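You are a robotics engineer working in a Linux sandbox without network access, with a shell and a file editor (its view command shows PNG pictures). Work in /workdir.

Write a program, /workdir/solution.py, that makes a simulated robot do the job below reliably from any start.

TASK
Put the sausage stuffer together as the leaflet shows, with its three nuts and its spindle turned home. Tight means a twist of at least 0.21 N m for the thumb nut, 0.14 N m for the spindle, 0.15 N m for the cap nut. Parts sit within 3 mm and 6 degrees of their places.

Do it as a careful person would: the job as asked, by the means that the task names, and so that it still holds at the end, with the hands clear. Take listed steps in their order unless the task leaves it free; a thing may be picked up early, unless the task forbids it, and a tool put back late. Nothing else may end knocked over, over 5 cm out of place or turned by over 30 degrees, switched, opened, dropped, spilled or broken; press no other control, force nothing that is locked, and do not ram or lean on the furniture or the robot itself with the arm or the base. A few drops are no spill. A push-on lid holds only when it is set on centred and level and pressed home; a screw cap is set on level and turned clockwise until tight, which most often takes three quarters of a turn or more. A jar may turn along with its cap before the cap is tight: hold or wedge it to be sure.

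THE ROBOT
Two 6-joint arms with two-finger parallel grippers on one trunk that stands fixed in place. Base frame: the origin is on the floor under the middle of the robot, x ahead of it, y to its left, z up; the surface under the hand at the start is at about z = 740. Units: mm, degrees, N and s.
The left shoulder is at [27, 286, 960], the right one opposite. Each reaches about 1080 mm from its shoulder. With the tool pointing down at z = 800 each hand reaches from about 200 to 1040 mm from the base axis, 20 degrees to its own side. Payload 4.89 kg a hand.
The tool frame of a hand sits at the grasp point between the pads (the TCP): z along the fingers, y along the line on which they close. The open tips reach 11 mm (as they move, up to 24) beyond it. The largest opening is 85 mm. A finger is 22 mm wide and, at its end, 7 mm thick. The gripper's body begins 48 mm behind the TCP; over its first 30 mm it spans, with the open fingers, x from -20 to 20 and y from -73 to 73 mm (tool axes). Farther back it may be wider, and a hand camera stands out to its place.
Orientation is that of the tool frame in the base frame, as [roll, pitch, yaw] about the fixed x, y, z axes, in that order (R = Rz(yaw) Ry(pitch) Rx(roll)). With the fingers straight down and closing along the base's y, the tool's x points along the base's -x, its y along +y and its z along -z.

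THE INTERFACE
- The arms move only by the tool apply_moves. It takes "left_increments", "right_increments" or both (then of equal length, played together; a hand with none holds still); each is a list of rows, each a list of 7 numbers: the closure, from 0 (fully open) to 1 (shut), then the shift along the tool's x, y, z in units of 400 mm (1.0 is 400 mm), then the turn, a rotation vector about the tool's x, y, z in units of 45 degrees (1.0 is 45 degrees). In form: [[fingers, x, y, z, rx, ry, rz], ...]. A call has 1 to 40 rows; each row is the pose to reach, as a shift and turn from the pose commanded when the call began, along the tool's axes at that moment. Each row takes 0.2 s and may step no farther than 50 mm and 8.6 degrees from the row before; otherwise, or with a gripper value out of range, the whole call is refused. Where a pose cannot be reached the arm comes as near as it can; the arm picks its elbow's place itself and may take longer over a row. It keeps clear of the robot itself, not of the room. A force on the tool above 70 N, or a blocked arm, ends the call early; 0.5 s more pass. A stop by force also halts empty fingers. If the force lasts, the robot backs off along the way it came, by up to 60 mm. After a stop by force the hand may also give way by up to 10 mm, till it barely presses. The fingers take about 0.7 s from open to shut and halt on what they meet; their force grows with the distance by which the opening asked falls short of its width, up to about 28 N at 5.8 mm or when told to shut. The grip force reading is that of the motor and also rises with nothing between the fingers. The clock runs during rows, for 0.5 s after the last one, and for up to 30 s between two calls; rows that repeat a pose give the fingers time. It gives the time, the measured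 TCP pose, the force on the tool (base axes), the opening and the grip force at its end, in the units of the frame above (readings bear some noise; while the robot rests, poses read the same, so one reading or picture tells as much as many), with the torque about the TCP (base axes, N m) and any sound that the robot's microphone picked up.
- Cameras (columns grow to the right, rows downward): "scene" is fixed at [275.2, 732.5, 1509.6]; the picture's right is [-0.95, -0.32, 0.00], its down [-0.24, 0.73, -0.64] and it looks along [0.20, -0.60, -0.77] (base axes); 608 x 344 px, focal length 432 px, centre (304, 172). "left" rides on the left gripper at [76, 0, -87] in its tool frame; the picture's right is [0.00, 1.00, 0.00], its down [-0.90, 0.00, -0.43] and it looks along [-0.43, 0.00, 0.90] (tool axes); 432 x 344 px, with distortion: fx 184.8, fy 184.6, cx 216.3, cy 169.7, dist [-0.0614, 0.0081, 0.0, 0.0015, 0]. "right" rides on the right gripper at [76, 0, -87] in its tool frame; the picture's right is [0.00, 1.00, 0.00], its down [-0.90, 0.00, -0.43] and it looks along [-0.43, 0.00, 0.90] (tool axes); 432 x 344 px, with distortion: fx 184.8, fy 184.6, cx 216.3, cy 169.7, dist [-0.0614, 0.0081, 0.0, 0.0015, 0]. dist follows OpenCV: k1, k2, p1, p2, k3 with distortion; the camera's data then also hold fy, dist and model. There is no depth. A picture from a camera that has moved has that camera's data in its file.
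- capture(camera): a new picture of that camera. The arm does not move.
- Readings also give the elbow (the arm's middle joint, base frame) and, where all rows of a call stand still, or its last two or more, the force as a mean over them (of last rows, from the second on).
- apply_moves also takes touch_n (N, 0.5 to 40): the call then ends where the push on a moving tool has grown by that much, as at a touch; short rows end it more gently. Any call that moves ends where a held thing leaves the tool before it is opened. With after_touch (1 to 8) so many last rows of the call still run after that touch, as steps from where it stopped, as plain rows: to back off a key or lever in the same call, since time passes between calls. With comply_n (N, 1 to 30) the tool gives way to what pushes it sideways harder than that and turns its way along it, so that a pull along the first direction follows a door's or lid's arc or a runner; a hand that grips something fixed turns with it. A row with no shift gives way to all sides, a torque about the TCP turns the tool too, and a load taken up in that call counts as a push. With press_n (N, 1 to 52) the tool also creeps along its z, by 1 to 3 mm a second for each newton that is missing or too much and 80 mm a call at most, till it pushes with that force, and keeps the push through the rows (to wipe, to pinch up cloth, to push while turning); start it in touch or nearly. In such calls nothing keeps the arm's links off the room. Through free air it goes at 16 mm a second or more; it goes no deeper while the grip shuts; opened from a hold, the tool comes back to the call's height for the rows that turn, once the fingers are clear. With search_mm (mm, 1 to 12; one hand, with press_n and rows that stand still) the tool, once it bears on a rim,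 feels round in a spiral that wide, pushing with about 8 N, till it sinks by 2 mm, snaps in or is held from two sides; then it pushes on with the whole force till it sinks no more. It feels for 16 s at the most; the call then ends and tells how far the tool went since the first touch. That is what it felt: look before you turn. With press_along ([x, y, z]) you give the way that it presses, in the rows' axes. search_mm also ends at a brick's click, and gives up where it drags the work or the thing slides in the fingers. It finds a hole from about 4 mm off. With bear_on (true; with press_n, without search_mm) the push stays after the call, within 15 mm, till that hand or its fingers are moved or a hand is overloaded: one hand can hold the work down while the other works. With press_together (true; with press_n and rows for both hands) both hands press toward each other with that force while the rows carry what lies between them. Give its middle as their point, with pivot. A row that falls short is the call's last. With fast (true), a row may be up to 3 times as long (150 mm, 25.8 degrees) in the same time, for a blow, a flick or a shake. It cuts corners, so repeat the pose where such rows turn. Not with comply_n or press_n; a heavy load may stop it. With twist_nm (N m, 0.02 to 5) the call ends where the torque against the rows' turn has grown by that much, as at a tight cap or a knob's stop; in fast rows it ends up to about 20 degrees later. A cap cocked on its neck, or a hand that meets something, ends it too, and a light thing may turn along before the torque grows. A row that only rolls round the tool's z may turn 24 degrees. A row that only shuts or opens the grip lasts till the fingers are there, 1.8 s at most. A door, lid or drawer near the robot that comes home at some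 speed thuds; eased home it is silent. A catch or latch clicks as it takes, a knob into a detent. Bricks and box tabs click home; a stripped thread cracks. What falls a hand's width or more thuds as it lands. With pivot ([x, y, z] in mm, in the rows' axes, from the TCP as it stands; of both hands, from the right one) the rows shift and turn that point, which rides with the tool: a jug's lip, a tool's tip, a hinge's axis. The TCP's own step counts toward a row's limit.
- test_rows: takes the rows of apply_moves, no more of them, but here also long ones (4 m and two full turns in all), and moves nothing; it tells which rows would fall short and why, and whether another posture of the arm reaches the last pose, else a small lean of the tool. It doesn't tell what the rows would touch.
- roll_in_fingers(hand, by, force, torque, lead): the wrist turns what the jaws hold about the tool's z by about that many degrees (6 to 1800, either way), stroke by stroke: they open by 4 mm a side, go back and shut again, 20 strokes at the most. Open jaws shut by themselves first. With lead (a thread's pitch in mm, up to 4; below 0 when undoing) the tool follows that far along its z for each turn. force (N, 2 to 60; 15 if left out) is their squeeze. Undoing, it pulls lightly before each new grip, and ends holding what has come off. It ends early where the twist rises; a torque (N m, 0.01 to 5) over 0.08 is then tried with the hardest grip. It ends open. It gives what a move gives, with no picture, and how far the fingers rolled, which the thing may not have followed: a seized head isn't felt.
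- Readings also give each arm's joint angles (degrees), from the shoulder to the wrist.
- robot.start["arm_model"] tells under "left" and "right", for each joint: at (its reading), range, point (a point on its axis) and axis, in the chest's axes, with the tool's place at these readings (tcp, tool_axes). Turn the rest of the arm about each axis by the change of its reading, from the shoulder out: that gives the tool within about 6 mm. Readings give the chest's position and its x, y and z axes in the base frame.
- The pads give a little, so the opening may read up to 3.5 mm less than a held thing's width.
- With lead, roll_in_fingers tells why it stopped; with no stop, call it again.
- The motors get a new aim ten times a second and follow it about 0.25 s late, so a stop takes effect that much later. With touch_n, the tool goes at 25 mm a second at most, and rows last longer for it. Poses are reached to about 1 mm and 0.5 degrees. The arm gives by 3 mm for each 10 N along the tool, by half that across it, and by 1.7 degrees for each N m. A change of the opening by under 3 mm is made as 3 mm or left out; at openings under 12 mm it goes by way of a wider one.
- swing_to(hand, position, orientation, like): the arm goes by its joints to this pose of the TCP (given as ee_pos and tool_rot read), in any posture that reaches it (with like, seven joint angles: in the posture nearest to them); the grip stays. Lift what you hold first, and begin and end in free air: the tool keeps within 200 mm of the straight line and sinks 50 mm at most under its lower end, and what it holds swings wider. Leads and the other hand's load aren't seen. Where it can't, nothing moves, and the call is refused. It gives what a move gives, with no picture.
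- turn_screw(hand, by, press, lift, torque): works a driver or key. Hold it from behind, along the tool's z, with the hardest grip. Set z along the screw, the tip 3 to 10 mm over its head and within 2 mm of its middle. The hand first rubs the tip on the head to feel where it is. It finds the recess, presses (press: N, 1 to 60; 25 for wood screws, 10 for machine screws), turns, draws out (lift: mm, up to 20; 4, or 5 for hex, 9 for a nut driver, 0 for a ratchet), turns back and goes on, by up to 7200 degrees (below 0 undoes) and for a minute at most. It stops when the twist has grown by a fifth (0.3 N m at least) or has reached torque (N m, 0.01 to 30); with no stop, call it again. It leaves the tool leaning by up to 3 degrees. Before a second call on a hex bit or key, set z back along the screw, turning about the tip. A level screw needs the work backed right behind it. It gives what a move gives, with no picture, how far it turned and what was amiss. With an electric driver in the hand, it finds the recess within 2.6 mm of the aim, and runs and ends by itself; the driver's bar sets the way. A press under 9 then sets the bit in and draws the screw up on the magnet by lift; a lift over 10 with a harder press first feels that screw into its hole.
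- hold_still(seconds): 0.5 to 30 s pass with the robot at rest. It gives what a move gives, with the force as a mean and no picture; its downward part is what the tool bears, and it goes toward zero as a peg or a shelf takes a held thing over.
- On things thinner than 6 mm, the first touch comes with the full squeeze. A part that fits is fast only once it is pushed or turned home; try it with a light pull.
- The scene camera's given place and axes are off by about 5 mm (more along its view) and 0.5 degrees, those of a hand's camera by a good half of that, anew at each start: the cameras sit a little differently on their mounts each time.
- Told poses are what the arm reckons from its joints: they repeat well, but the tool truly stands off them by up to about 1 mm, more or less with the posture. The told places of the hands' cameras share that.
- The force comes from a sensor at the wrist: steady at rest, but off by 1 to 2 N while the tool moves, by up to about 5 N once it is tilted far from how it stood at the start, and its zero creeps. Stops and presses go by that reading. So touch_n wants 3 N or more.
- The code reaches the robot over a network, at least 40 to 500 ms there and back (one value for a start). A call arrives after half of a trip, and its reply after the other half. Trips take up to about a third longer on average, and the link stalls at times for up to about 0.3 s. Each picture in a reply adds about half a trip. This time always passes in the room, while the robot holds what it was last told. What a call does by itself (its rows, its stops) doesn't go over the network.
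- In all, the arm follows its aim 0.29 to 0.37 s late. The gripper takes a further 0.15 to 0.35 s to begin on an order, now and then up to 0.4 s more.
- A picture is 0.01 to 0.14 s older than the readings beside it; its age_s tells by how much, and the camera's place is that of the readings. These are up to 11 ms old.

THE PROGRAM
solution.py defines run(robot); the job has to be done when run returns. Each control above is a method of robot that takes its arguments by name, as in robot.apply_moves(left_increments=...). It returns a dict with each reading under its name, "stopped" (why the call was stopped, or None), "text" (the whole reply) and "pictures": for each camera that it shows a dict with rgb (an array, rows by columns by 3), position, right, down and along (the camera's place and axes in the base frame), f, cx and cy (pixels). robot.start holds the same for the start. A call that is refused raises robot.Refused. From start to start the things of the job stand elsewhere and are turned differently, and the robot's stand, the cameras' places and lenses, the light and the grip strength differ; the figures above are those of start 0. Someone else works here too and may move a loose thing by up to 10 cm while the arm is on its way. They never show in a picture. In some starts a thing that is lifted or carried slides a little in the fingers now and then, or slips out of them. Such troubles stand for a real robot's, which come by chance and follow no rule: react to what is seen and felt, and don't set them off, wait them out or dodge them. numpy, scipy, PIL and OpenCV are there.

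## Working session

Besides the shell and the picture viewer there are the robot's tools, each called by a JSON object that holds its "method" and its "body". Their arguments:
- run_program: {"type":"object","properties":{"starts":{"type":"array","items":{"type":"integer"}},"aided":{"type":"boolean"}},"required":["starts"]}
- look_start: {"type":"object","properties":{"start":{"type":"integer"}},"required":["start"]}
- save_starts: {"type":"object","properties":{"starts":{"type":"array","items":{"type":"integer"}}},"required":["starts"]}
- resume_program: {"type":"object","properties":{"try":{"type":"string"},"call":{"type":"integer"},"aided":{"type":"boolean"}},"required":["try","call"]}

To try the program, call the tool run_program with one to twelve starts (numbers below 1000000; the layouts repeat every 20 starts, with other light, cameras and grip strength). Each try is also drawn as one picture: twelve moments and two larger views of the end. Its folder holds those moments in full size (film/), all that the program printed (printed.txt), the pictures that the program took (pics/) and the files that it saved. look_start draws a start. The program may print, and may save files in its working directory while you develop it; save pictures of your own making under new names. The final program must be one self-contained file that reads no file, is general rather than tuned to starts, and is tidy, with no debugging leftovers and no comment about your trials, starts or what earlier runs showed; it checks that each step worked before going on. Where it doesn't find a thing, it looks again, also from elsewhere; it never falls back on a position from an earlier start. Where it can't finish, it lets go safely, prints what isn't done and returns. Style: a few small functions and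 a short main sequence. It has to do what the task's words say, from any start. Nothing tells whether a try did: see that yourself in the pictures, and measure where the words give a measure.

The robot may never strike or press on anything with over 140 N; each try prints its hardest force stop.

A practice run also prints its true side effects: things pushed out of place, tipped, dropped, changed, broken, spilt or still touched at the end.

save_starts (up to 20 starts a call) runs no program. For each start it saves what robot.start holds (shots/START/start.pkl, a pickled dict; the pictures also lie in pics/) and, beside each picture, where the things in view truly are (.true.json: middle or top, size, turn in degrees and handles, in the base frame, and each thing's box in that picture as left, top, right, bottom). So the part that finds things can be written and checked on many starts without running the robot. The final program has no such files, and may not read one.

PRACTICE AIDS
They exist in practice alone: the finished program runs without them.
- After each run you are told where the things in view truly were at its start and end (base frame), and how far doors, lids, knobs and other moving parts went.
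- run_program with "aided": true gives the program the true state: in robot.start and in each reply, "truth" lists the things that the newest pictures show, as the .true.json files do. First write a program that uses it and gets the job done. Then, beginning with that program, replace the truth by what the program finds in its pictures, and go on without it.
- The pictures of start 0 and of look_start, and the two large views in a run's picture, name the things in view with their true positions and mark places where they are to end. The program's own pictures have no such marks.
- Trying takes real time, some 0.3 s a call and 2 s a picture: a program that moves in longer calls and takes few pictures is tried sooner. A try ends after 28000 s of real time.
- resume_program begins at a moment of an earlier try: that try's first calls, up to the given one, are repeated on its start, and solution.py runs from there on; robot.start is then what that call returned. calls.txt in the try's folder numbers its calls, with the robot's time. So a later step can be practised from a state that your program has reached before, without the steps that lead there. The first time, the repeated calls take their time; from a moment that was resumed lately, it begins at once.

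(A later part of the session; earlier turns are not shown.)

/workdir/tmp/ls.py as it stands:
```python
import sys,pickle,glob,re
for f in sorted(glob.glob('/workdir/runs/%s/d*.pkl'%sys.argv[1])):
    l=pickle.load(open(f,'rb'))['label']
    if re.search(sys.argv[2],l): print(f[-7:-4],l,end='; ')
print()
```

View /workdir/runs/032_start55/film.png

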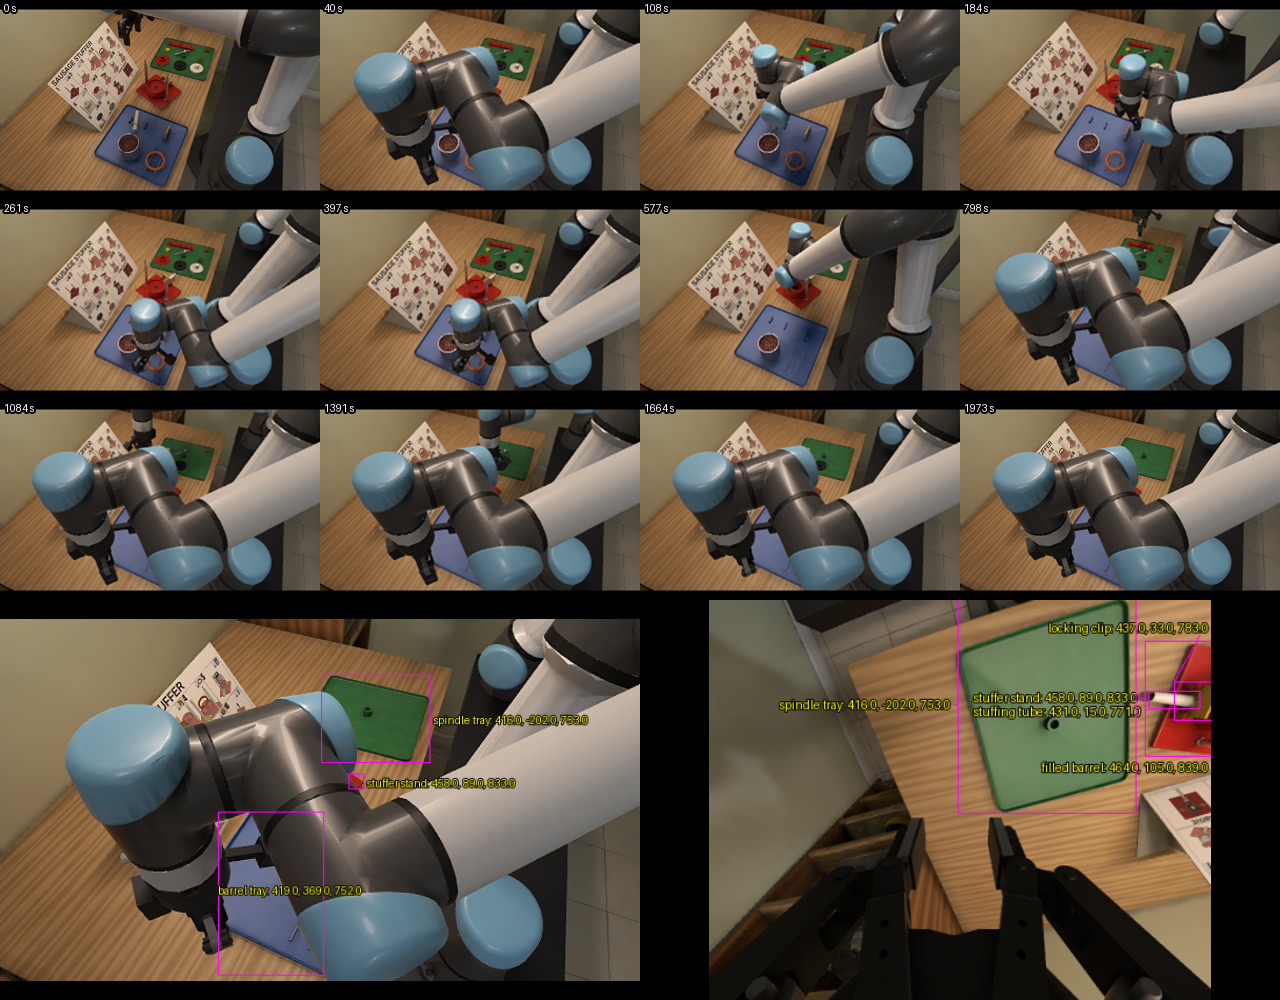

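```bash
cd /workdir; grep -n "STEP 2" -A48 runs/032_start55/printed.txt | grep -v "^[0-9]*-\.$\|------" | cut -c1-230; python3 tmp/ls.py 032_start55 'held cap|grasp cap|rec ring|grasp ring'; cat dm.sh
```

```text
30:[96 228s] STEP 2 ring
31-[105 250s]   recognise ring 0.48 [338. 434. 752.] [0. 0. 1.] err[-0.4 -0.1  0.6] tilt0 | 0.39 [338. 434. 752.] [0. 0. 1.] err[-0.4 -0.1  0.5] tilt0
32-[105 250s]   fit settle ring q0.80 d [-0.  0.  0.] [0. 0. 0.] err[-0.4 -0.1  0.5] tilt0 2
33-[105 250s]   grip ring [-34.2   7.3  -4.5] open 27 angle -49 lean 0 gaps [1.6 4.1 8.1]
34-    #108 apply left {'touch_n': 7} p=[345.2, 468.7, 775.8] f=[0.3, -0.4, 0.0] t=[0.06, 0.03, -0.02] w=27.8 :: stopped in row 3 (left hand): touch
35-[108 268s]   width ring 27.8
36-something is in the left hand's way
37-[114 283s]   fit find_at_seat ring q0.47 d [-0.7  0.5  7.2] [ 0.2 -0.5 -0. ] err[ 125.9 -328.2   47.7] tilt0 1
38-[119 294s]   fit find_at_seat ring q0.44 d [0.2 0.6 6.8] [-1.6  0.5 -0. ] err[ 126.8 -328.    47.3] tilt0 2
39-[122 301s]   fit find_at_seat ring q0.33 d [-1.1 -0.1  2.9] [-5.9 -0.6 -0. ] err[ 125.5 -328.6   43.4] tilt0 3
40-[122 301s]   best find_at_seat ring q0.41 [-0.7 -0.1 -6.9] [-1.2  1.6  0. ] err[ 126.8 -328.    47.4] tilt0 (was [ 126.5 -328.7   40.5])
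41-[133 319s]   fit stand_in_place stand q0.71 d [-0.2  0.5  0. ] [0.  0.  0.2] err[0.1 0.4 0. ] tilt0 1
42-[143 335s]   fit stand_in_place stand q0.71 d [ 0.3 -0.6  0. ] [ 0.   0.  -0.1] err[ 0.5 -0.7  0. ] tilt0 1
43-[143 335s] survey [array([ 0.83,  0.66, -0.75, -0.01,  0.15,  0.05]), array([ 1.87,  0.51, -3.46, -0.07,  0.15, -0.  ])]
44-     blue tray err[0.6 0.6 0. ] tilt0; green tray err[-1.3 -2.  -1. ] tilt0; barrel err[0.5 0.2 0.5] tilt0; ring err[0.1 0.2 0.5] tilt0; piston err[-0.5 -0.5  0. ] tilt0; cover err[-0.5 -0.2  0. ] tilt0; yoke err[ 0.3 -1.  -1. 
45-[151 383s]   recognise ring 0.55 [338. 434. 752.] [0. 0. 1.] err[-0.2 -0.1  0.3] tilt0 | 0.47 [338. 434. 752.] [0. 0. 1.] err[-0.2 -0.1  0.2] tilt0
46-[151 383s]   fit settle ring q0.85 d [-0.  0.  0.] [0. 0. 0.] err[-0.2 -0.1  0.5] tilt0 2
47-[151 383s]   grip ring [-34.2   7.3  -4.5] open 27 angle -49 lean 0 gaps [1.6 4.1 8.1]
48-    #154 apply left {'touch_n': 7} p=[344.8, 468.4, 775.5] f=[1.0, -0.2, 1.0] t=[0.0, 0.08, -0.02] w=27.4 :: stopped in row 3 (left hand): touch
49-[154 404s]   width ring 27.4
50-something is in the left hand's way
51-[160 419s]   fit find_at_seat ring q0.49 d [-0.5  0.5  7.1] [-0.  -0.6  0. ] err[ 126.  -328.2   47.6] tilt0 1
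52-[165 430s]   fit find_at_seat ring q0.44 d [0.3 0.5 6.6] [-1.4 -0.  -0. ] err[ 126.8 -328.1   47.1] tilt0 2
53-[168 438s]   fit find_at_seat ring q0.35 d [-1.  -0.3  2.7] [-5.6 -0.1  0. ] err[ 125.7 -328.7   43.2] tilt0 3
54-[168 438s]   best find_at_seat ring q0.40 [-0.7 -0.2 -6.8] [-1.   1.7  0. ] err[ 126.9 -328.1   47.3] tilt0 (was [ 126.5 -328.7   40.5])
55-[179 455s]   fit stand_in_place stand q0.66 d [0.1 0.1 0. ] [0.  0.  0.1] err[0.4 0.  0. ] tilt0 1
56-[189 471s]   fit stand_in_place stand q0.72 d [-0.9 -0.2  0. ] [ 0.  0. -0.] err[-0.7 -0.2  0. ] tilt0 1
57-[189 471s] survey [array([ 0.83,  0.66, -0.75, -0.01,  0.15,  0.05]), array([ 1.87,  0.51, -3.46, -0.07,  0.15, -0.  ])]
58-     blue tray err[-0.8  0.3  0. ] tilt0; green tray err[-0.8 -1.2 -1. ] tilt0; barrel err[-0.1  0.6  0.5] tilt0; ring err[-0.3  0.8  0.5] tilt0; piston err[ 0.  -0.1  0. ] tilt0; cover err[ 0.5 -0.2  0. ] tilt0; yoke err[ 1.1 
59-[197 520s]   recognise ring 0.50 [338. 434. 752.] [0. 0. 1.] err[-0.2 -0.1  0.4] tilt0 | 0.42 [338. 434. 752.] [0. 0. 1.] err[-0.2 -0.1  0.4] tilt0
60-[197 520s]   fit settle ring q0.83 d [-0. -0.  0.] [0. 0. 0.] err[-0.2 -0.1  0.5] tilt0 2
61-[197 520s]   grip ring [-34.8   3.7   0.8] open 27 angle -44 lean 0 gaps [5.6 9.3 9.4]
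62-[202 555s]   fit grasp ring q0.81 d [ 0.1  0.2 -0.6] [ 0.  -0.1 -0. ] err[-0.1  0.1 -0.1] tilt0 1
63-[203 557s]   width ring 11.1
64-[206 562s]   held ring q0.78 [-0.2  0.6  1.3] [ 0.2 -1.1  0. ] err[ 0.2 -0.8 -1.1] tilt9 (was [-0.6 -1.   0.1])
65-[206 562s]   fit stand_in_place stand q0.73 d [0.  0.2 0. ] [ 0.   0.  -0.1] err[0.2 0.2 0. ] tilt0 1
66-[211 573s]   held ring q0.81 [0.1 0.7 1.4] [ 0.2 -0.8  0. ] err[-0.1 -0.5 -1.8] tilt8 (was [-0.8 -0.9 -0.6])
67-    #212 apply left {'touch_n': 4} p=[493.6, 116.3, 829.4] f=[0.7, -0.5, -1.2] t=[0.08, 0.05, 0.0] w=11.5 :: stopped in row 1 (left hand): touch
68-    #213 apply left {'touch_n': 3.5} p=[491.7, 115.3, 830.5] f=[1.1, 0.4, -1.2] t=[0.03, 0.03, -0.04] w=11.5 :: stopped in row 1 (left hand): touch
69-[217 582s]   fit find_at_seat ring q0.73 d [ 0.4 -0.8 -1.2] [-1.1 -3.2  0. ] err[ 0.8 -0.4 -0.7] tilt0 1
70-[217 582s] DONE ring err[0.5 0.3 0.5] tilt0
71-[217 582s] STEP 3 barrel
72-[226 600s]   recognise barrel 0.08 [447. 432. 740.] [0. 0. 1.] err[ 0.2 -0.2 -3.2] tilt0 | 0.00 [440. 395. 744.] [0. 0. 1.] err[ -6.6 -36.5   0.8] tilt0
73-[226 600s]   fit settle barrel q0.62 d [-0.1  0.2  0. ] [0. 0. 0.] err[ 0.  -0.   0.5] tilt0 2
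74-[226 600s]   grip barrel [-0.  0. 55.] open 85 angle 2 lean 0 gaps [30.  52.4 57.2]
75-[231 612s]   fit grasp barrel q0.58 d [ 0.2  0.6 -0.1] [ 0.4  0.3 -0. ] err[-0.1  0.4  0.4] tilt0 1
76-[232 614s]   width barrel 79.9
77-[235 619s]   held barrel q0.73 [-0.4 -0.   0.7] [ 0.2 -0.3  0. ] err[ 0.4 -0.3 -0.7] tilt0 (was [ 0.2 -0.3 -0. ])
78-[235 619s]   fit stand_in_place stand q0.67 d [-0.3 -0.2  0. ] [0.  0.  0.1] err[-0.  -0.2  0. ] tilt0 1
016 rec ring 0.48; 017 rec ring 0.48; 025 rec ring 0.55; 026 rec ring 0.55; 034 rec ring 0.50; 035 rec ring 0.50; 037 grasp ring 0.81; 126 grasp cap nut 0.76; 127 held cap nut 0.70; 129 held cap nut 0.70; 130 held cap nut 0.77; 132 held cap nut 0.73; 133 held cap nut 0.80; 
#!/bin/bash
# dm.sh run first last [cols] [scale]
cd /workdir; d=$(ls -d runs/$1* | head -1); f=""; for i in $(seq $2 $3); do n=$d/$(printf d%03d.png $i); [ -f $n ] && f="$f $n"; done
python3 - ${4:-4} ${5:-1} $f <<'P'
import sys,cv2,numpy as np
c=int(sys.argv[1]); s=float(sys.argv[2]); ims=[cv2.resize(cv2.imread(f),None,fx=s,fy=s,interpolation=cv2.INTER_AREA) for f in sys.argv[3:]]
c=min(c,len(ims))
while len(ims)%c: ims.append(ims[0]*0)
cv2.imwrite('tmp/a.png',np.vstack([np.hstack(ims[i:i+c]) for i in range(0,len(ims),c)]))
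P
```

```bash
cd /workdir; grep -n "STEP 7" -A32 runs/032_start55/printed.txt | grep -v "^[0-9]*-\.$\|------" | cut -c1-230; echo; grep -n "STEP 9" -A62 runs/032_start82/printed.txt | grep -v "^[0-9]*-\.$\|------" | cut -c1-250
```

```text
130:[338 826s] STEP 7 thumb nut
131-[346 845s]   recognise thumb nut 0.46 [ 318. -212.  744.] [0. 0. 1.] err[-0.5  0.   0.8] tilt0 | 0.46 [ 303. -312.  744.] [0. 0. 1.] err[-0.2 -0.7  0.1] tilt0
132-[346 845s]   fit settle thumb nut q0.80 d [0. 0. 0.] [0.  0.  0.1] err[-0.5  0.   0.5] tilt0 2
133-[346 845s]   grip thumb nut [-0.  0.  3.] open 45.8 angle -3 lean 0 gaps [ 5.  9. 30.]
134-[353 866s]   fit grasp thumb nut q0.67 d [ 0.4 -0.1  0. ] [ 0.  0. -0.] err[-0.1 -0.   0.5] tilt0 1
135-[354 868s]   width thumb nut 29.6
136-    #355 apply right {} p=[318.0, -212.4, 893.2] f=[1.1, 1.1, 0.0] t=[-0.17, 0.15, 0.01] w=21.1 :: stopped in row 4 (right hand): the held thing left the tool; the commanded pose is now the measured one
137-the thumb nut slipped out of the fingers
138-[361 880s]   fit find_at_seat thumb nut q0.41 d [-1.3  1.6  0.1] [ 1.1  0.4 -0. ] err[207.9 295.  170.6] tilt0 1
139-[363 884s]   fit find_at_seat thumb nut q0.33 d [ 0.4  1.6 -6.3] [0.8 0.3 0. ] err[209.5 295.1 164.2] tilt0 2
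140-[366 892s]   fit find_at_seat thumb nut q0.35 d [ 2.1  1.2 -6.3] [ 0.8 -0.   0. ] err[211.2 294.7 164.2] tilt0 3
141-[366 892s]   best find_at_seat thumb nut q0.38 [ 0.1 -1.6  8.9] [ 1.3  8.5 -0.1] err[210.8 294.1 161.5] tilt0 (was [209.1 293.6 170.5])
142-[376 909s]   fit stand_in_place stand q0.72 d [-0.4  0.8  0. ] [0.  0.  0.3] err[0.  0.7 0. ] tilt0 1
143-[386 925s]   fit stand_in_place stand q0.70 d [-0.4 -0.5  0. ] [ 0.  0. -0.] err[-0.2 -0.5  0. ] tilt0 1
144-[386 925s] survey [array([ 0.83,  0.66, -0.75, -0.01,  0.15,  0.05]), array([ 1.87,  0.51, -3.46, -0.07,  0.15, -0.  ])]
145-     blue tray err[-2.1 -0.2  0. ] tilt0; green tray err[-1.8 -1.1 -1. ] tilt0; hand grip err[-0.9  0.2  0. ] tilt0; thumb nut err[ 0.7 -0.9  0.5] tilt0; thumb nut err[ 0.3 -1.3  0.5] tilt0; cap nut err[ 0.7 -0.3  0.5] tilt0; 
146-[395 970s]   recognise thumb nut 0.45 [ 317. -212.  745.] [0. 0. 1.] err[ 0.2 -0.3  1.2] tilt0 | 0.43 [ 303. -312.  744.] [0. 0. 1.] err[ 0.  -0.5  0.3] tilt0
147-[395 970s]   fit settle thumb nut q0.78 d [-0.  0.  0.] [0.  0.  0.2] err[ 0.2 -0.3  0.5] tilt0 2
148-[395 970s]   grip thumb nut [-0.  0.  3.] open 45.8 angle -3 lean 0 gaps [ 5.  9. 30.]
149-[402 990s]   fit grasp thumb nut q0.68 d [-0.1  0.1 -0. ] [ 0. -0.  0.] err[ 0.1 -0.2  0.5] tilt0 1
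150-[403 992s]   width thumb nut 29.2
151-[407 999s]   held thumb nut q0.78 [-1.6 -0.1  3. ] [-0.  -0.1 -0. ] err[ 1.3  0.6 -2.8] tilt0 (was [-0.1 -0.1  0.2])
152-[407 999s]   fit stand_in_place stand q0.63 d [-0.3 -0.4  0. ] [0.  0.  0.4] err[ 0.1 -0.5  0. ] tilt0 1
153-[412 1006s]   held thumb nut q0.75 [-0.3 -0.  -0.1] [ 0.  -0.3  0. ] err[ 1.8  1.4 -2.4] tilt0 (was [ 1.6  1.2 -2.4])
154-    #413 apply right {'touch_n': 5} p=[526.2, 81.7, 949.7] f=[0.8, 1.3, 0.6] t=[-0.22, 0.13, -0.01] w=29.2 :: stopped in row 1 (right hand): touch
155-[413 1008s]   push_in True left [-1.  -0.3  1.1] angle -3 gap 14.7
156-    #414 apply right {'press_n': 4} p=[526.2, 81.7, 947.6] f=[-0.7, -3.8, 2.7] t=[-0.2, 0.18, 0.02] w=29.2 :: 
157-    #415 apply right {'touch_n': 4} p=[526.2, 81.7, 947.6] f=[1.4, 0.7, -0.1] t=[-0.18, 0.15, -0.05] w=29.2 :: stopped in row 1 (right hand): touch
158-    #418 roll_ right {'hand': 'right', 'by': 1800, 'lead': 1.25, 'torque': 0.3} p=[526.2, 81.6, 945.3] f=[0.6, 0.9, 0.3] t=[-0.14, 0.08, -0.02] w=44.4 :: fingers rolled: 1050.0 | strokes: 7
159-    #421 roll_ right {'hand': 'right', 'by': 1800, 'lead': 1.25, 'torque': 0.3} p=[526.3, 81.3, 942.0] f=[0.7, 1.1, 0.1] t=[-0.18, 0.12, 0.01] w=44.4 :: fingers rolled: 997.0 | strokes: 8 | stopped: the twist at the wrist rose
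160-[423 1164s]   fit find_at_seat thumb nut q0.68 d [-0.6 -0.4  1.2] [-1.  -0.4  0. ] err[-0.4  0.6  0.7] tilt0 1
161-[423 1164s] DONE thumb nut err[ 0.1  0.6 -0.5] tilt0
162-[423 1164s] STEP 8 thumb nut

140:[345 1166s] STEP 9 spindle
141-[353 1187s]   recognise spindle 0.12 [ 446. -287.  747.] [-0.71  0.69  0.16] err[-0.1  0.6 -2.4] tilt83 | 0.12 [ 446. -287.  747.] [-0.7   0.69  0.16] err[-0.1  0.6 -2.3] tilt83
142-[353 1187s]   fit settle spindle q0.54 d [-1.4 -1.8 -0.3] [ 2.5 -0.3 -0.2] err[0.  0.3 1.9] tilt83 2
143-[353 1187s]   grip spindle [ 7.  0. 40.] open 29 angle -50 lean 24 gaps [2.7 3.3 6.7]
144-[360 1210s]   fit grasp spindle q0.65 d [ 1.6  1.3 -0.1] [-1.8 -0.  -0.5] err[0.6 0.5 1.8] tilt83 1
145-[361 1212s]   width spindle 13.3
146-[364 1218s]   held spindle q0.64 [-2.2 -0.1  6.8] [ 0.  -0.2 -0. ] err[ 1.9  0.4 -4.1] tilt107 (was [-0.2 -0.5  2.9])
147-[377 1249s]   best hand_over spindle q0.44 [-1.3  0.7 -7. ] [-1.4 -2.  -0. ] err[0.3 7.6 1.4] tilt47 (was [ 0.7  3.1 -3.9])
148-[384 1262s]   fit grasp spindle q0.28 d [-2.6 -0.4  0.2] [ 0.1  0.1 -0. ] err[-2.2  7.3  1.6] tilt47 1
149-[385 1265s]   width spindle 26.3
150-[391 1280s]   held spindle q0.35 [-5.1  0.1  3.3] [ 0.   2.7 -0. ] err[ 4.4 -1.2  4.8] tilt5 (was [-2.   2.4  8.1])
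151-[391 1280s]   fit stand_in_place stand q0.69 d [0.3 0.8 0. ] [ 0.   0.  -0.1] err[-0.5 -0.2  0. ] tilt0 1
152-[396 1291s]   held spindle q0.36 [3.1 0.2 7.8] [-0. -1.  0.] err[ 1.2  1.  -3. ] tilt6 (was [ 4.2 -1.   4.9])
153-[401 1299s]   held spindle q0.34 [-2.3 -0.   0.6] [ 0.1 -1.3 -0. ] err[ 2.4  0.2 -4.3] tilt5 (was [ 1.2  0.8 -3.7])
154-    #402 apply left {'touch_n': 5} p=[424.3, 76.5, 1004.3] f=[0.5, -0.9, 1.4] t=[0.01, -0.09, -0.01] w=26.3 :: stopped in row 1 (left hand): touch
155-    #403 apply left {'press_n': 8} p=[424.4, 76.5, 1004.3] f=[-0.6, 0.1, 5.6] t=[0.07, 0.0, -0.02] w=26.3 :: 
156-[403 1305s]   push_in True left [-0.5 -0.5 -8.1] angle -2 gap 30.0
157-    #404 apply left {'press_n': 4} p=[431.6, 77.0, 1004.7] f=[-1.6, -0.2, 3.1] t=[0.02, 0.15, 0.0] w=26.3 :: 
158-[409 1318s]   held spindle q0.36 [-2.6  0.2  0.4] [ 0.2 -2.  -0. ] err[ 1.8  1.  -4.2] tilt7 (was [ 0.8  1.1 -3.8])
159-[409 1318s]   fit stand_in_place stand q0.67 d [0.5 0.3 0. ] [0.  0.  0.1] err[-0.2 -0.7  0. ] tilt0 1
160-[414 1330s]   held spindle q0.40 [4.5 0.5 3.6] [-0.2 -0.3 -0. ] err[-2.9  3.4 -6.9] tilt5 (was [ 1.1  0.7 -3.3])
161-[417 1334s]   held spindle q0.35 [-6.8 -0.2  0.2] [-0.   0.4 -0. ] err[ 3.7 -0.1 -7.6] tilt5 (was [-2.4  3.7 -7.3])
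162-[422 1342s]   held spindle q0.40 [-2.7 -0.  -0.1] [-0.  -1.9 -0. ] err[ 4.4 -0.3 -6.8] tilt5 (was [ 3.5  0.2 -7. ])
163-[427 1350s]   held spindle q0.39 [-0.6 -0.  -0.8] [ 0.  -0.8  0. ] err[ 4.2 -0.5 -7.3] tilt4 (was [ 4.3 -0.5 -8. ])
164-    #428 apply left {'touch_n': 5} p=[422.6, 76.2, 1005.0] f=[0.2, -1.4, 1.7] t=[0.07, -0.18, -0.02] w=26.3 :: stopped in row 1 (left hand): touch
165-    #429 apply left {'press_n': 8} p=[422.6, 76.1, 1005.0] f=[-0.1, -0.3, 5.3] t=[0.13, 0.05, -0.02] w=26.3 :: 
166-    #430 apply left {'press_n': 9, 'search_mm': 4} p=[422.8, 77.0, 1004.8] f=[0.2, -3.5, 7.3] t=[-0.18, -0.02, 0.01] w=26.3 :: the left tool went since the first touch: [0.0, 0.9, -0.1]
167-[430 1373s]   push_in False left [-0.2 -0.6 -4.1] angle -2 gap 30.0
168-[434 1378s]   held spindle q0.55 [ 2.4 -1.1 -4.1] [ 0.6 -0.1  0. ] err[ 1.4 -1.1 -3.6] tilt1 (was [ 3.8 -1.7 -7.8])
169-[434 1378s]   fit stand_in_place stand q0.67 d [0.3 0.5 0. ] [0.  0.  0.1] err[-0.4 -0.6  0. ] tilt0 1
170-[438 1388s]   held spindle q0.64 [-0.  -1.  -0.2] [ 0.6 -0.2  0. ] err[ 1.5 -0.8 -3. ] tilt1 (was [ 1.8 -0.4 -3.2])
171-    #439 apply left {'touch_n': 5} p=[429.2, 72.8, 1004.8] f=[-0.1, -0.9, 1.4] t=[0.11, -0.02, 0.0] w=26.3 :: stopped in row 1 (left hand): touch
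172-    #440 apply left {'press_n': 8} p=[429.3, 72.7, 1004.8] f=[-0.7, -0.2, 6.0] t=[0.1, -0.01, 0.01] w=26.3 :: 
173-    #441 apply left {'press_n': 9, 'search_mm': 4} p=[429.9, 72.9, 1004.6] f=[-0.5, 0.6, 7.2] t=[-0.01, 0.0, -0.02] w=26.3 :: the left tool went since the first touch: [0.5, 0.0, -0.1]
174-[441 1412s]   push_in False left [-0.8 -0.1 -8.1] angle -2 gap 30.0
175-[445 1417s]   held spindle q0.72 [ 1.3 -0.8 -1.8] [ 0.5 -0.   0. ] err[ 0.1 -0.9 -2.1] tilt1 (was [ 1.4 -1.2 -4. ])
176-[445 1417s]   fit stand_in_place stand q0.68 d [0.1 0.2 0. ] [0. 0. 0.] err[-0.6 -0.8  0. ] tilt0 1
177-[448 1425s]   held spindle q0.74 [-0.1 -0.6  0. ] [ 0.4 -0.1  0. ] err[ 0.7 -0.8 -1.5] tilt1 (was [ 0.8 -0.6 -1.5])
178-    #449 apply left {'touch_n': 5} p=[420.7, 77.3, 1004.6] f=[0.1, -1.4, 1.0] t=[0.07, -0.17, -0.02] w=26.3 :: stopped in row 1 (left hand): touch
179-    #450 apply left {'press_n': 8} p=[420.9, 77.2, 1004.6] f=[-0.5, -0.3, 5.4] t=[0.12, 0.02, -0.01] w=26.3 :: 
180-    #451 apply left {'press_n': 9, 'search_mm': 4} p=[420.9, 78.4, 1004.5] f=[-1.1, -3.0, 7.4] t=[-0.12, 0.1, -0.01] w=26.3 :: the left tool went since the first touch: [-0.3, 1.2, -0.1]
181-[451 1449s]   push_in False left [ 0.6 -1.3 -9.9] angle -2 gap 30.0
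182-the spindle doesn't go into its seat
183-    #455 apply left {'touch_n': 4} p=[497.6, 384.5, 834.1] f=[1.1, -0.4, 1.5] t=[0.08, -0.07, 0.0] w=26.3 :: stopped in row 8 (left hand): touch
184-[462 1482s]   fit find_at_seat spindle q0.18 d [-0.1 -1.2 -0.9] [-2.9  0.8 -0. ] err[ -72.3 -310.7  145.6] tilt0 1
185-[464 1487s]   fit find_at_seat spindle q0.19 d [-1.1  0.9  2.1] [0.  1.1 0. ] err[ -72.1 -310.8  148.7] tilt0 2
186-[467 1496s]   fit find_at_seat spindle q0.17 d [-0.6  0.7 -0.2] [ 0.2  1.2 -0. ] err[ -71.5 -311.   146.4] tilt0 3
187-[467 1496s]   best find_at_seat spindle q0.18 [-0.7  0.3 -2.2] [-0.   0.1  0. ] err[ -71.8 -311.2  148.8] tilt0 (was [ -71.8 -312.1  146.6])
188-[478 1517s]   fit stand_in_place stand q0.73 d [-0.1  1.   0. ] [ 0.  0. -0.] err[0.3 1.  0. ] tilt0 1
189-[491 1541s]   fit stand_in_place stand q0.74 d [-0.4 -0.1  0. ] [0. 0. 0.] err[-1.1 -1.2  0. ] tilt0 1
190-[491 1541s] survey [array([-1.46, -4.92,  3.58, -0.11, -0.27, -0.1 ]), array([-0.81,  0.14, -3.09,  0.02, -0.34, -0.16])]
191-     blue tray err[-0.1 -1.8  0. ] tilt0; green tray err[-1.7  0.3 -1. ] tilt0; hand grip err[-1.1  0.2  0. ] tilt0; cap nut err[-0.2 -0.1  0.5] tilt0; spindle err[ 0.3 -1.2  0. ] tilt0
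192-[500 1585s]   recognise spindle 0.25 [500. 386. 745.] [0. 0. 1.] err[-0.1 -0.3  1.1] tilt0 | 0.02 [616. 213. 756.] [0.99 0.12 0.05] err[ 164.1 -166.9  -34.2] tilt0
193-[500 1585s]   fit settle spindle q0.67 d [-0.   0.2  0. ] [ 0.  0. -0.] err[-0.1 -0.2  0. ] tilt0 2
194-[500 1585s]   grip spindle [-0.  0. 59.] open 43.7 angle -1 lean 15 gaps [30.  57.9 61.9]
195-[507 1602s]   fit grasp spindle q0.67 d [-0.2  0.6 -0.2] [0.2 0.3 0.8] err[-0.4  0.1 -0.2] tilt0 1
196-[508 1605s]   width spindle 27.8
197-[511 1611s]   held spindle q0.70 [-2.2  0.3  1.4] [-0.2 -0.6 -0. ] err[ 0.1 -0.9 -2.4] tilt0 (was [-1.1 -0.4 -0.5])
198-[511 1611s]   fit stand_in_place stand q0.58 d [-0.2  0.4  0. ] [0.  0.  0.3] err[-0.9 -0.6  0. ] tilt0 1
199-[516 1623s]   held spindle q0.66 [ 0.8  0.2 -0.3] [-0.   0.3 -0. ] err[-0.8 -0.1 -1.5] tilt1 (was [-0.5 -0.4 -2. ])
200-    #517 apply left {'touch_n': 5} p=[433.5, 72.3, 984.3] f=[-0.3, -0.9, 1.1] t=[0.12, -0.04, -0.04] w=27.8 :: stopped in row 1 (left hand): touch
201-[517 1626s]   push_in True left [-0.7 -1.   2.5] angle -2 gap 30.0
202-    #518 apply left {'press_n': 4} p=[423.7, 72.3, 983.7] f=[-0.6, 2.1, 3.2] t=[0.11, 0.21, 0.09] w=27.8 :: 
```

```bash
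cd /workdir; cat > tmp/t_heldlog.py <<'EOF'
import re,glob,numpy as np
np.set_printoptions(precision=1,suppress=True)
V=lambda s:np.array(s.split(),float)
n=0
for f in sorted(glob.glob('runs/0[23]*/printed.txt')):
    if f.split('/')[1]<'023': continue
    for l in open(f):
        m=re.search(r'\[(\d+) \d+s\]\s+held (.*) q([\d.]+) \[(.*?)\] \[(.*?)\] err\[(.*?)\] tilt(\d+) \(was \[(.*?)\]\)',l)
        if not m: continue
        n+=1
        d,r,e,w=V(m[4]),V(m[5]),V(m[6]),V(m[8])
        if np.linalg.norm(d)>2.2 or np.linalg.norm(r)>3 or np.linalg.norm(w)>2.5:
            print(f.split('/')[1][:3]+f.split('/')[1][9:].rjust(3),m[1].rjust(3),m[2][:9].ljust(9),m[3],'d',d[[0,2]],'r %.0f'%r[1],'across %.1f'%(d[0]*.83+d[2]*.56),'new %.1f was %.1f'%(np.linalg.norm(e),np.linalg.norm(w)),'BAD' if np.linalg.norm(e)>np.linalg.norm(w)+1 else '')
print(n)
EOF
python3 tmp/t_heldlog.py | grep -v "^032 82"
```

```text
023  1 210 cover     0.62 d [ 1.  -0.1] r 4 across 0.8 new 0.9 was 1.2 
023  1 385 spindle   0.63 d [ 0.3 -5.9] r -5 across -3.1 new 0.8 was 0.8 
023  1 412 spindle   0.75 d [-1.6  1.5] r -0 across -0.5 new 2.3 was 0.5 BAD
023 10 147 tube      0.61 d [-0.7  2.1] r -1 across 0.6 new 1.8 was 1.8 
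023 10 505 spindle   0.61 d [-1.8  0.4] r -0 across -1.3 new 3.8 was 2.8 BAD
023 10 510 spindle   0.63 d [-0.   0.1] r 1 across 0.1 new 2.9 was 2.5 
023 14 350 spindle   0.62 d [-0.2  7.9] r 2 across 4.3 new 4.8 was 1.6 BAD
023  4 487 spindle   0.65 d [-1.1  2.3] r -1 across 0.4 new 1.5 was 0.5 BAD
023  4 515 spindle   0.68 d [-1.9  2.3] r -0 across -0.3 new 3.2 was 1.0 BAD
023  4 519 spindle   0.71 d [ 1. -0.] r 1 across 0.8 new 3.3 was 3.6 
023  4 526 spindle   0.61 d [-2.7  0.9] r -3 across -1.7 new 2.1 was 2.1 
023  4 563 hand grip 0.56 d [0.1 3.4] r 0 across 2.0 new 0.7 was 2.9 
023  4 595 cap nut   0.75 d [-1.7  2.4] r 1 across -0.1 new 3.5 was 0.5 BAD
023  4 600 cap nut   0.73 d [ 1.1 -1.1] r 0 across 0.3 new 2.2 was 3.6 
023  4 607 cap nut   0.77 d [ 1.3 -1.3] r 1 across 0.4 new 2.2 was 3.9 
023  4 612 cap nut   0.74 d [ 2.5 -2.7] r -1 across 0.6 new 1.0 was 2.8 
023  6 165 ring      0.72 d [4.3 1.4] r 12 across 4.4 new 1.1 was 5.0 
023  6 198 barrel    0.53 d [-0.8  2.3] r -0 across 0.6 new 2.1 was 0.5 BAD
023  6 259 cover     0.56 d [-1.1  0.4] r -4 across -0.7 new 1.1 was 0.9 
023  6 309 yoke      0.74 d [0.1 0. ] r 5 across 0.1 new 0.5 was 1.1 
023  6 378 thumb nut 0.80 d [-1.3  2.2] r 0 across 0.2 new 3.3 was 1.3 BAD
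023  6 383 thumb nut 0.76 d [ 1.5 -1.5] r 1 across 0.4 new 1.3 was 3.1 
023  7 236 ring      0.58 d [-2.3 -4. ] r -2 across -4.1 new 1.5 was 4.1 
023  7 515 spindle   0.58 d [-2.8  3.9] r -0 across -0.1 new 4.5 was 2.4 BAD
026 43  56 tube      0.63 d [-1.2  2.4] r -1 across 0.3 new 2.5 was 1.0 BAD
026 43  61 tube      0.62 d [ 0.2 -0.5] r 1 across -0.1 new 2.9 was 3.0 
026 43 215 ring      0.76 d [-1.6  1.8] r -1 across -0.3 new 1.7 was 1.4 
026 43 246 barrel    0.71 d [-0.1  4.2] r -0 across 2.3 new 1.5 was 2.8 
026 43 313 cover     0.63 d [-1.3 -0.1] r -4 across -1.1 new 1.0 was 1.2 
026 43 317 cover     0.66 d [1.1 0.6] r 5 across 1.2 new 0.9 was 0.6 
026 43 407 thumb nut 0.81 d [-1.2  4.4] r -0 across 1.5 new 2.4 was 2.5 
026 45  56 tube      0.63 d [2.3 3. ] r -1 across 3.6 new 1.5 was 3.7 
026 45 377 spindle   0.77 d [2.2 0.6] r 2 across 2.2 new 1.4 was 1.3 
026 45 440 cap nut   0.74 d [-1.6  3.1] r 1 across 0.4 new 3.1 was 0.9 BAD
026 45 445 cap nut   0.69 d [-1.   1.2] r 0 across -0.2 new 5.1 was 3.6 BAD
026 45 452 cap nut   0.78 d [ 0.4 -0.4] r 1 across 0.1 new 2.9 was 3.5 
026 45 457 cap nut   0.71 d [ 0.4 -0.6] r 0 across -0.0 new 2.8 was 3.4 
026 48  57 tube      0.65 d [-1.4  3.9] r -1 across 1.0 new 3.3 was 1.0 BAD
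026 48  62 tube      0.65 d [ 0.5 -1.8] r 1 across -0.6 new 2.3 was 3.4 
026 48 315 thumb nut 0.81 d [-1.5  2. ] r -0 across -0.1 new 1.8 was 0.7 BAD
026 48 382 spindle   0.63 d [-0.4  3. ] r 2 across 1.3 new 1.5 was 1.0 
026 48 409 spindle   0.74 d [-2.3 -0. ] r -1 across -1.9 new 1.8 was 1.8 
026 48 479 cap nut   0.77 d [-1.4  1.7] r 2 across -0.2 new 2.5 was 0.1 BAD
026 48 484 cap nut   0.74 d [-1.9  2.2] r 1 across -0.3 new 3.1 was 0.4 BAD
026 48 489 cap nut   0.72 d [ 2.7 -2.7] r -1 across 0.7 new 0.9 was 3.3 
026 49  56 tube      0.72 d [-1.2  3.1] r -1 across 0.7 new 3.8 was 1.7 BAD
026 49  61 tube      0.67 d [ 0.4 -1.1] r 1 across -0.3 new 3.2 was 3.8 
026 49 444 cap nut   0.67 d [ 2.2 -0.8] r -0 across 1.4 new 1.1 was 1.3 
026 51 173 ring      0.74 d [-0.7 -4.1] r -1 across -2.9 new 1.8 was 5.4 
026 51 438 spindle   0.70 d [1.7 1.6] r 2 across 2.3 new 1.7 was 1.2 
026 51 512 cap nut   0.74 d [-1.1  2.1] r 2 across 0.3 new 2.3 was 0.6 BAD
026 51 517 cap nut   0.78 d [ 1.9 -1.8] r 2 across 0.6 new 1.2 was 2.9 
026 53 154 ring      0.70 d [-1.3  1.7] r -3 across -0.1 new 2.3 was 1.1 BAD
026 53 270 cover     0.55 d [-0.2  2.2] r 0 across 1.1 new 2.2 was 0.6 BAD
026 53 371 thumb nut 0.83 d [-1.5  2.7] r 0 across 0.3 new 2.7 was 0.5 BAD
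026 53 376 thumb nut 0.78 d [ 0.3 -0.1] r 1 across 0.2 new 2.9 was 3.1 
026 53 408 thumb nut 0.81 d [-1.7  3.4] r 0 across 0.5 new 4.1 was 0.6 BAD
026 53 413 thumb nut 0.74 d [ 1.4 -1.5] r 1 across 0.3 new 1.7 was 3.5 
026 53 447 spindle   0.54 d [-1.6  5.3] r -0 across 1.6 new 3.8 was 2.2 BAD
026 53 539 cap nut   0.73 d [-2.2  3.7] r 2 across 0.2 new 3.9 was 0.8 BAD
026 53 544 cap nut   0.66 d [ 1.8 -1.8] r 1 across 0.5 new 2.2 was 4.4 
026 53 549 cap nut   0.73 d [-1.6  1.7] r -0 across -0.4 new 4.3 was 2.3 BAD
026 53 554 cap nut   0.74 d [ 1.3 -1.4] r 0 across 0.3 new 2.0 was 3.8 
026 56  64 tube      0.67 d [ 0.1 -0.4] r 0 across -0.1 new 2.4 was 2.6 
026 56 124 ring      0.84 d [-0.8  2.1] r -1 across 0.5 new 1.9 was 1.8 
026 56 308 thumb nut 0.82 d [-2.1  1.3] r -0 across -1.0 new 2.0 was 1.2 
026 56 344 spindle   0.68 d [-3.8  5.2] r -0 across -0.2 new 6.1 was 0.8 BAD
026 57  56 tube      0.75 d [-1.  4.] r 2 across 1.4 new 2.6 was 1.5 BAD
026 57 121 ring      0.80 d [-1.3 -4. ] r -1 across -3.3 new 2.5 was 6.0 
026 57 210 cover     0.58 d [-0.8  0.2] r -4 across -0.6 new 0.6 was 0.7 
026 57 215 cover     0.55 d [ 1.3 -0.1] r 4 across 1.0 new 0.5 was 0.4 
026 57 345 spindle   0.60 d [-0.   3.9] r 0 across 2.2 new 1.7 was 3.2 
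026 57 409 hand grip 0.55 d [0.3 4.1] r -1 across 2.5 new 0.5 was 3.7 
026 57 437 cap nut   0.64 d [-0.9  2.3] r 2 across 0.5 new 2.2 was 0.6 BAD
026 57 442 cap nut   0.74 d [ 2.1 -2.3] r 0 across 0.5 new 0.9 was 2.8 
028 60 427 cap nut   0.76 d [-1.7  2.4] r 2 across -0.1 new 2.5 was 0.8 BAD
028 60 432 cap nut   0.68 d [ 0.6 -0.5] r 0 across 0.2 new 2.5 was 3.1 
028 62 331 thumb nut 0.85 d [-1.7  1.8] r 0 across -0.4 new 2.3 was 0.8 BAD
028 62 412 spindle   0.67 d [-2.3  4.5] r 2 across 0.6 new 3.7 was 4.1 
028 62 508 cap nut   0.76 d [-2.   2.9] r 1 across -0.0 new 3.1 was 1.2 BAD
028 62 513 cap nut   0.71 d [ 2.4 -2.6] r 0 across 0.5 new 0.2 was 3.6 
028 63  56 tube      0.67 d [-1.4  3.1] r -1 across 0.6 new 3.2 was 1.2 BAD
028 72 334 thumb nut 0.76 d [-1.2  2.4] r -0 across 0.3 new 2.9 was 0.3 BAD
028 72 339 thumb nut 0.72 d [ 1.7 -1.8] r 1 across 0.4 new 1.0 was 2.8 
028 72 376 spindle   0.64 d [-0.8  5.3] r -0 across 2.3 new 3.2 was 2.3 
028 75 312 thumb nut 0.79 d [-1.7  2.7] r -0 across 0.1 new 2.4 was 1.1 BAD
028 75 317 thumb nut 0.77 d [ 1.5 -1.8] r 0 across 0.2 new 1.4 was 3.2 
028 78 121 ring      0.74 d [-0.7  3.1] r -1 across 1.2 new 2.6 was 0.8 BAD
028 78 379 spindle   0.72 d [-1.5  1.6] r -1 across -0.3 new 1.8 was 0.2 BAD
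032 55 407 thumb nut 0.78 d [-1.6  3. ] r -0 across 0.4 new 3.1 was 0.2 BAD
032 55 412 thumb nut 0.75 d [-0.3 -0.1] r -0 across -0.3 new 3.3 was 3.1 
032 55 450 thumb nut 0.76 d [-1.7  1.5] r 0 across -0.6 new 2.6 was 0.5 BAD
032 55 453 thumb nut 0.77 d [-0.  0.] r -0 across 0.0 new 2.7 was 2.7 
032 55 483 spindle   0.60 d [-3.5  4.6] r -1 across -0.3 new 5.0 was 0.1 BAD
032 55 509 spindle   0.68 d [-0.2  3.2] r 0 across 1.6 new 1.6 was 1.8 
032 55 574 cap nut   0.70 d [-2.9  4.8] r 1 across 0.3 new 5.6 was 0.3 BAD
032 55 579 cap nut   0.70 d [-1.2  1.3] r -0 across -0.3 new 7.3 was 5.6 BAD
032 55 586 cap nut   0.77 d [ 0.3 -0.6] r -0 across -0.1 new 4.7 was 5.4 
032 55 591 cap nut   0.73 d [ 3.6 -4.2] r -0 across 0.6 new 0.5 was 6.0 
032 84 127 ring      0.84 d [-0.8  2.1] r -1 across 0.5 new 2.2 was 0.7 BAD
032 84 132 ring      0.85 d [ 0.5 -0.4] r 2 across 0.2 new 2.1 was 2.6 
032 84 336 thumb nut 0.67 d [-2.1  2.9] r -4 across -0.1 new 3.1 was 0.8 BAD
032 84 341 thumb nut 0.67 d [ 3.7 -2.2] r 10 across 1.8 new 1.0 was 3.2 
032 84 374 spindle   0.54 d [-1.1  4.8] r 1 across 1.8 new 3.7 was 0.9 BAD
626
```

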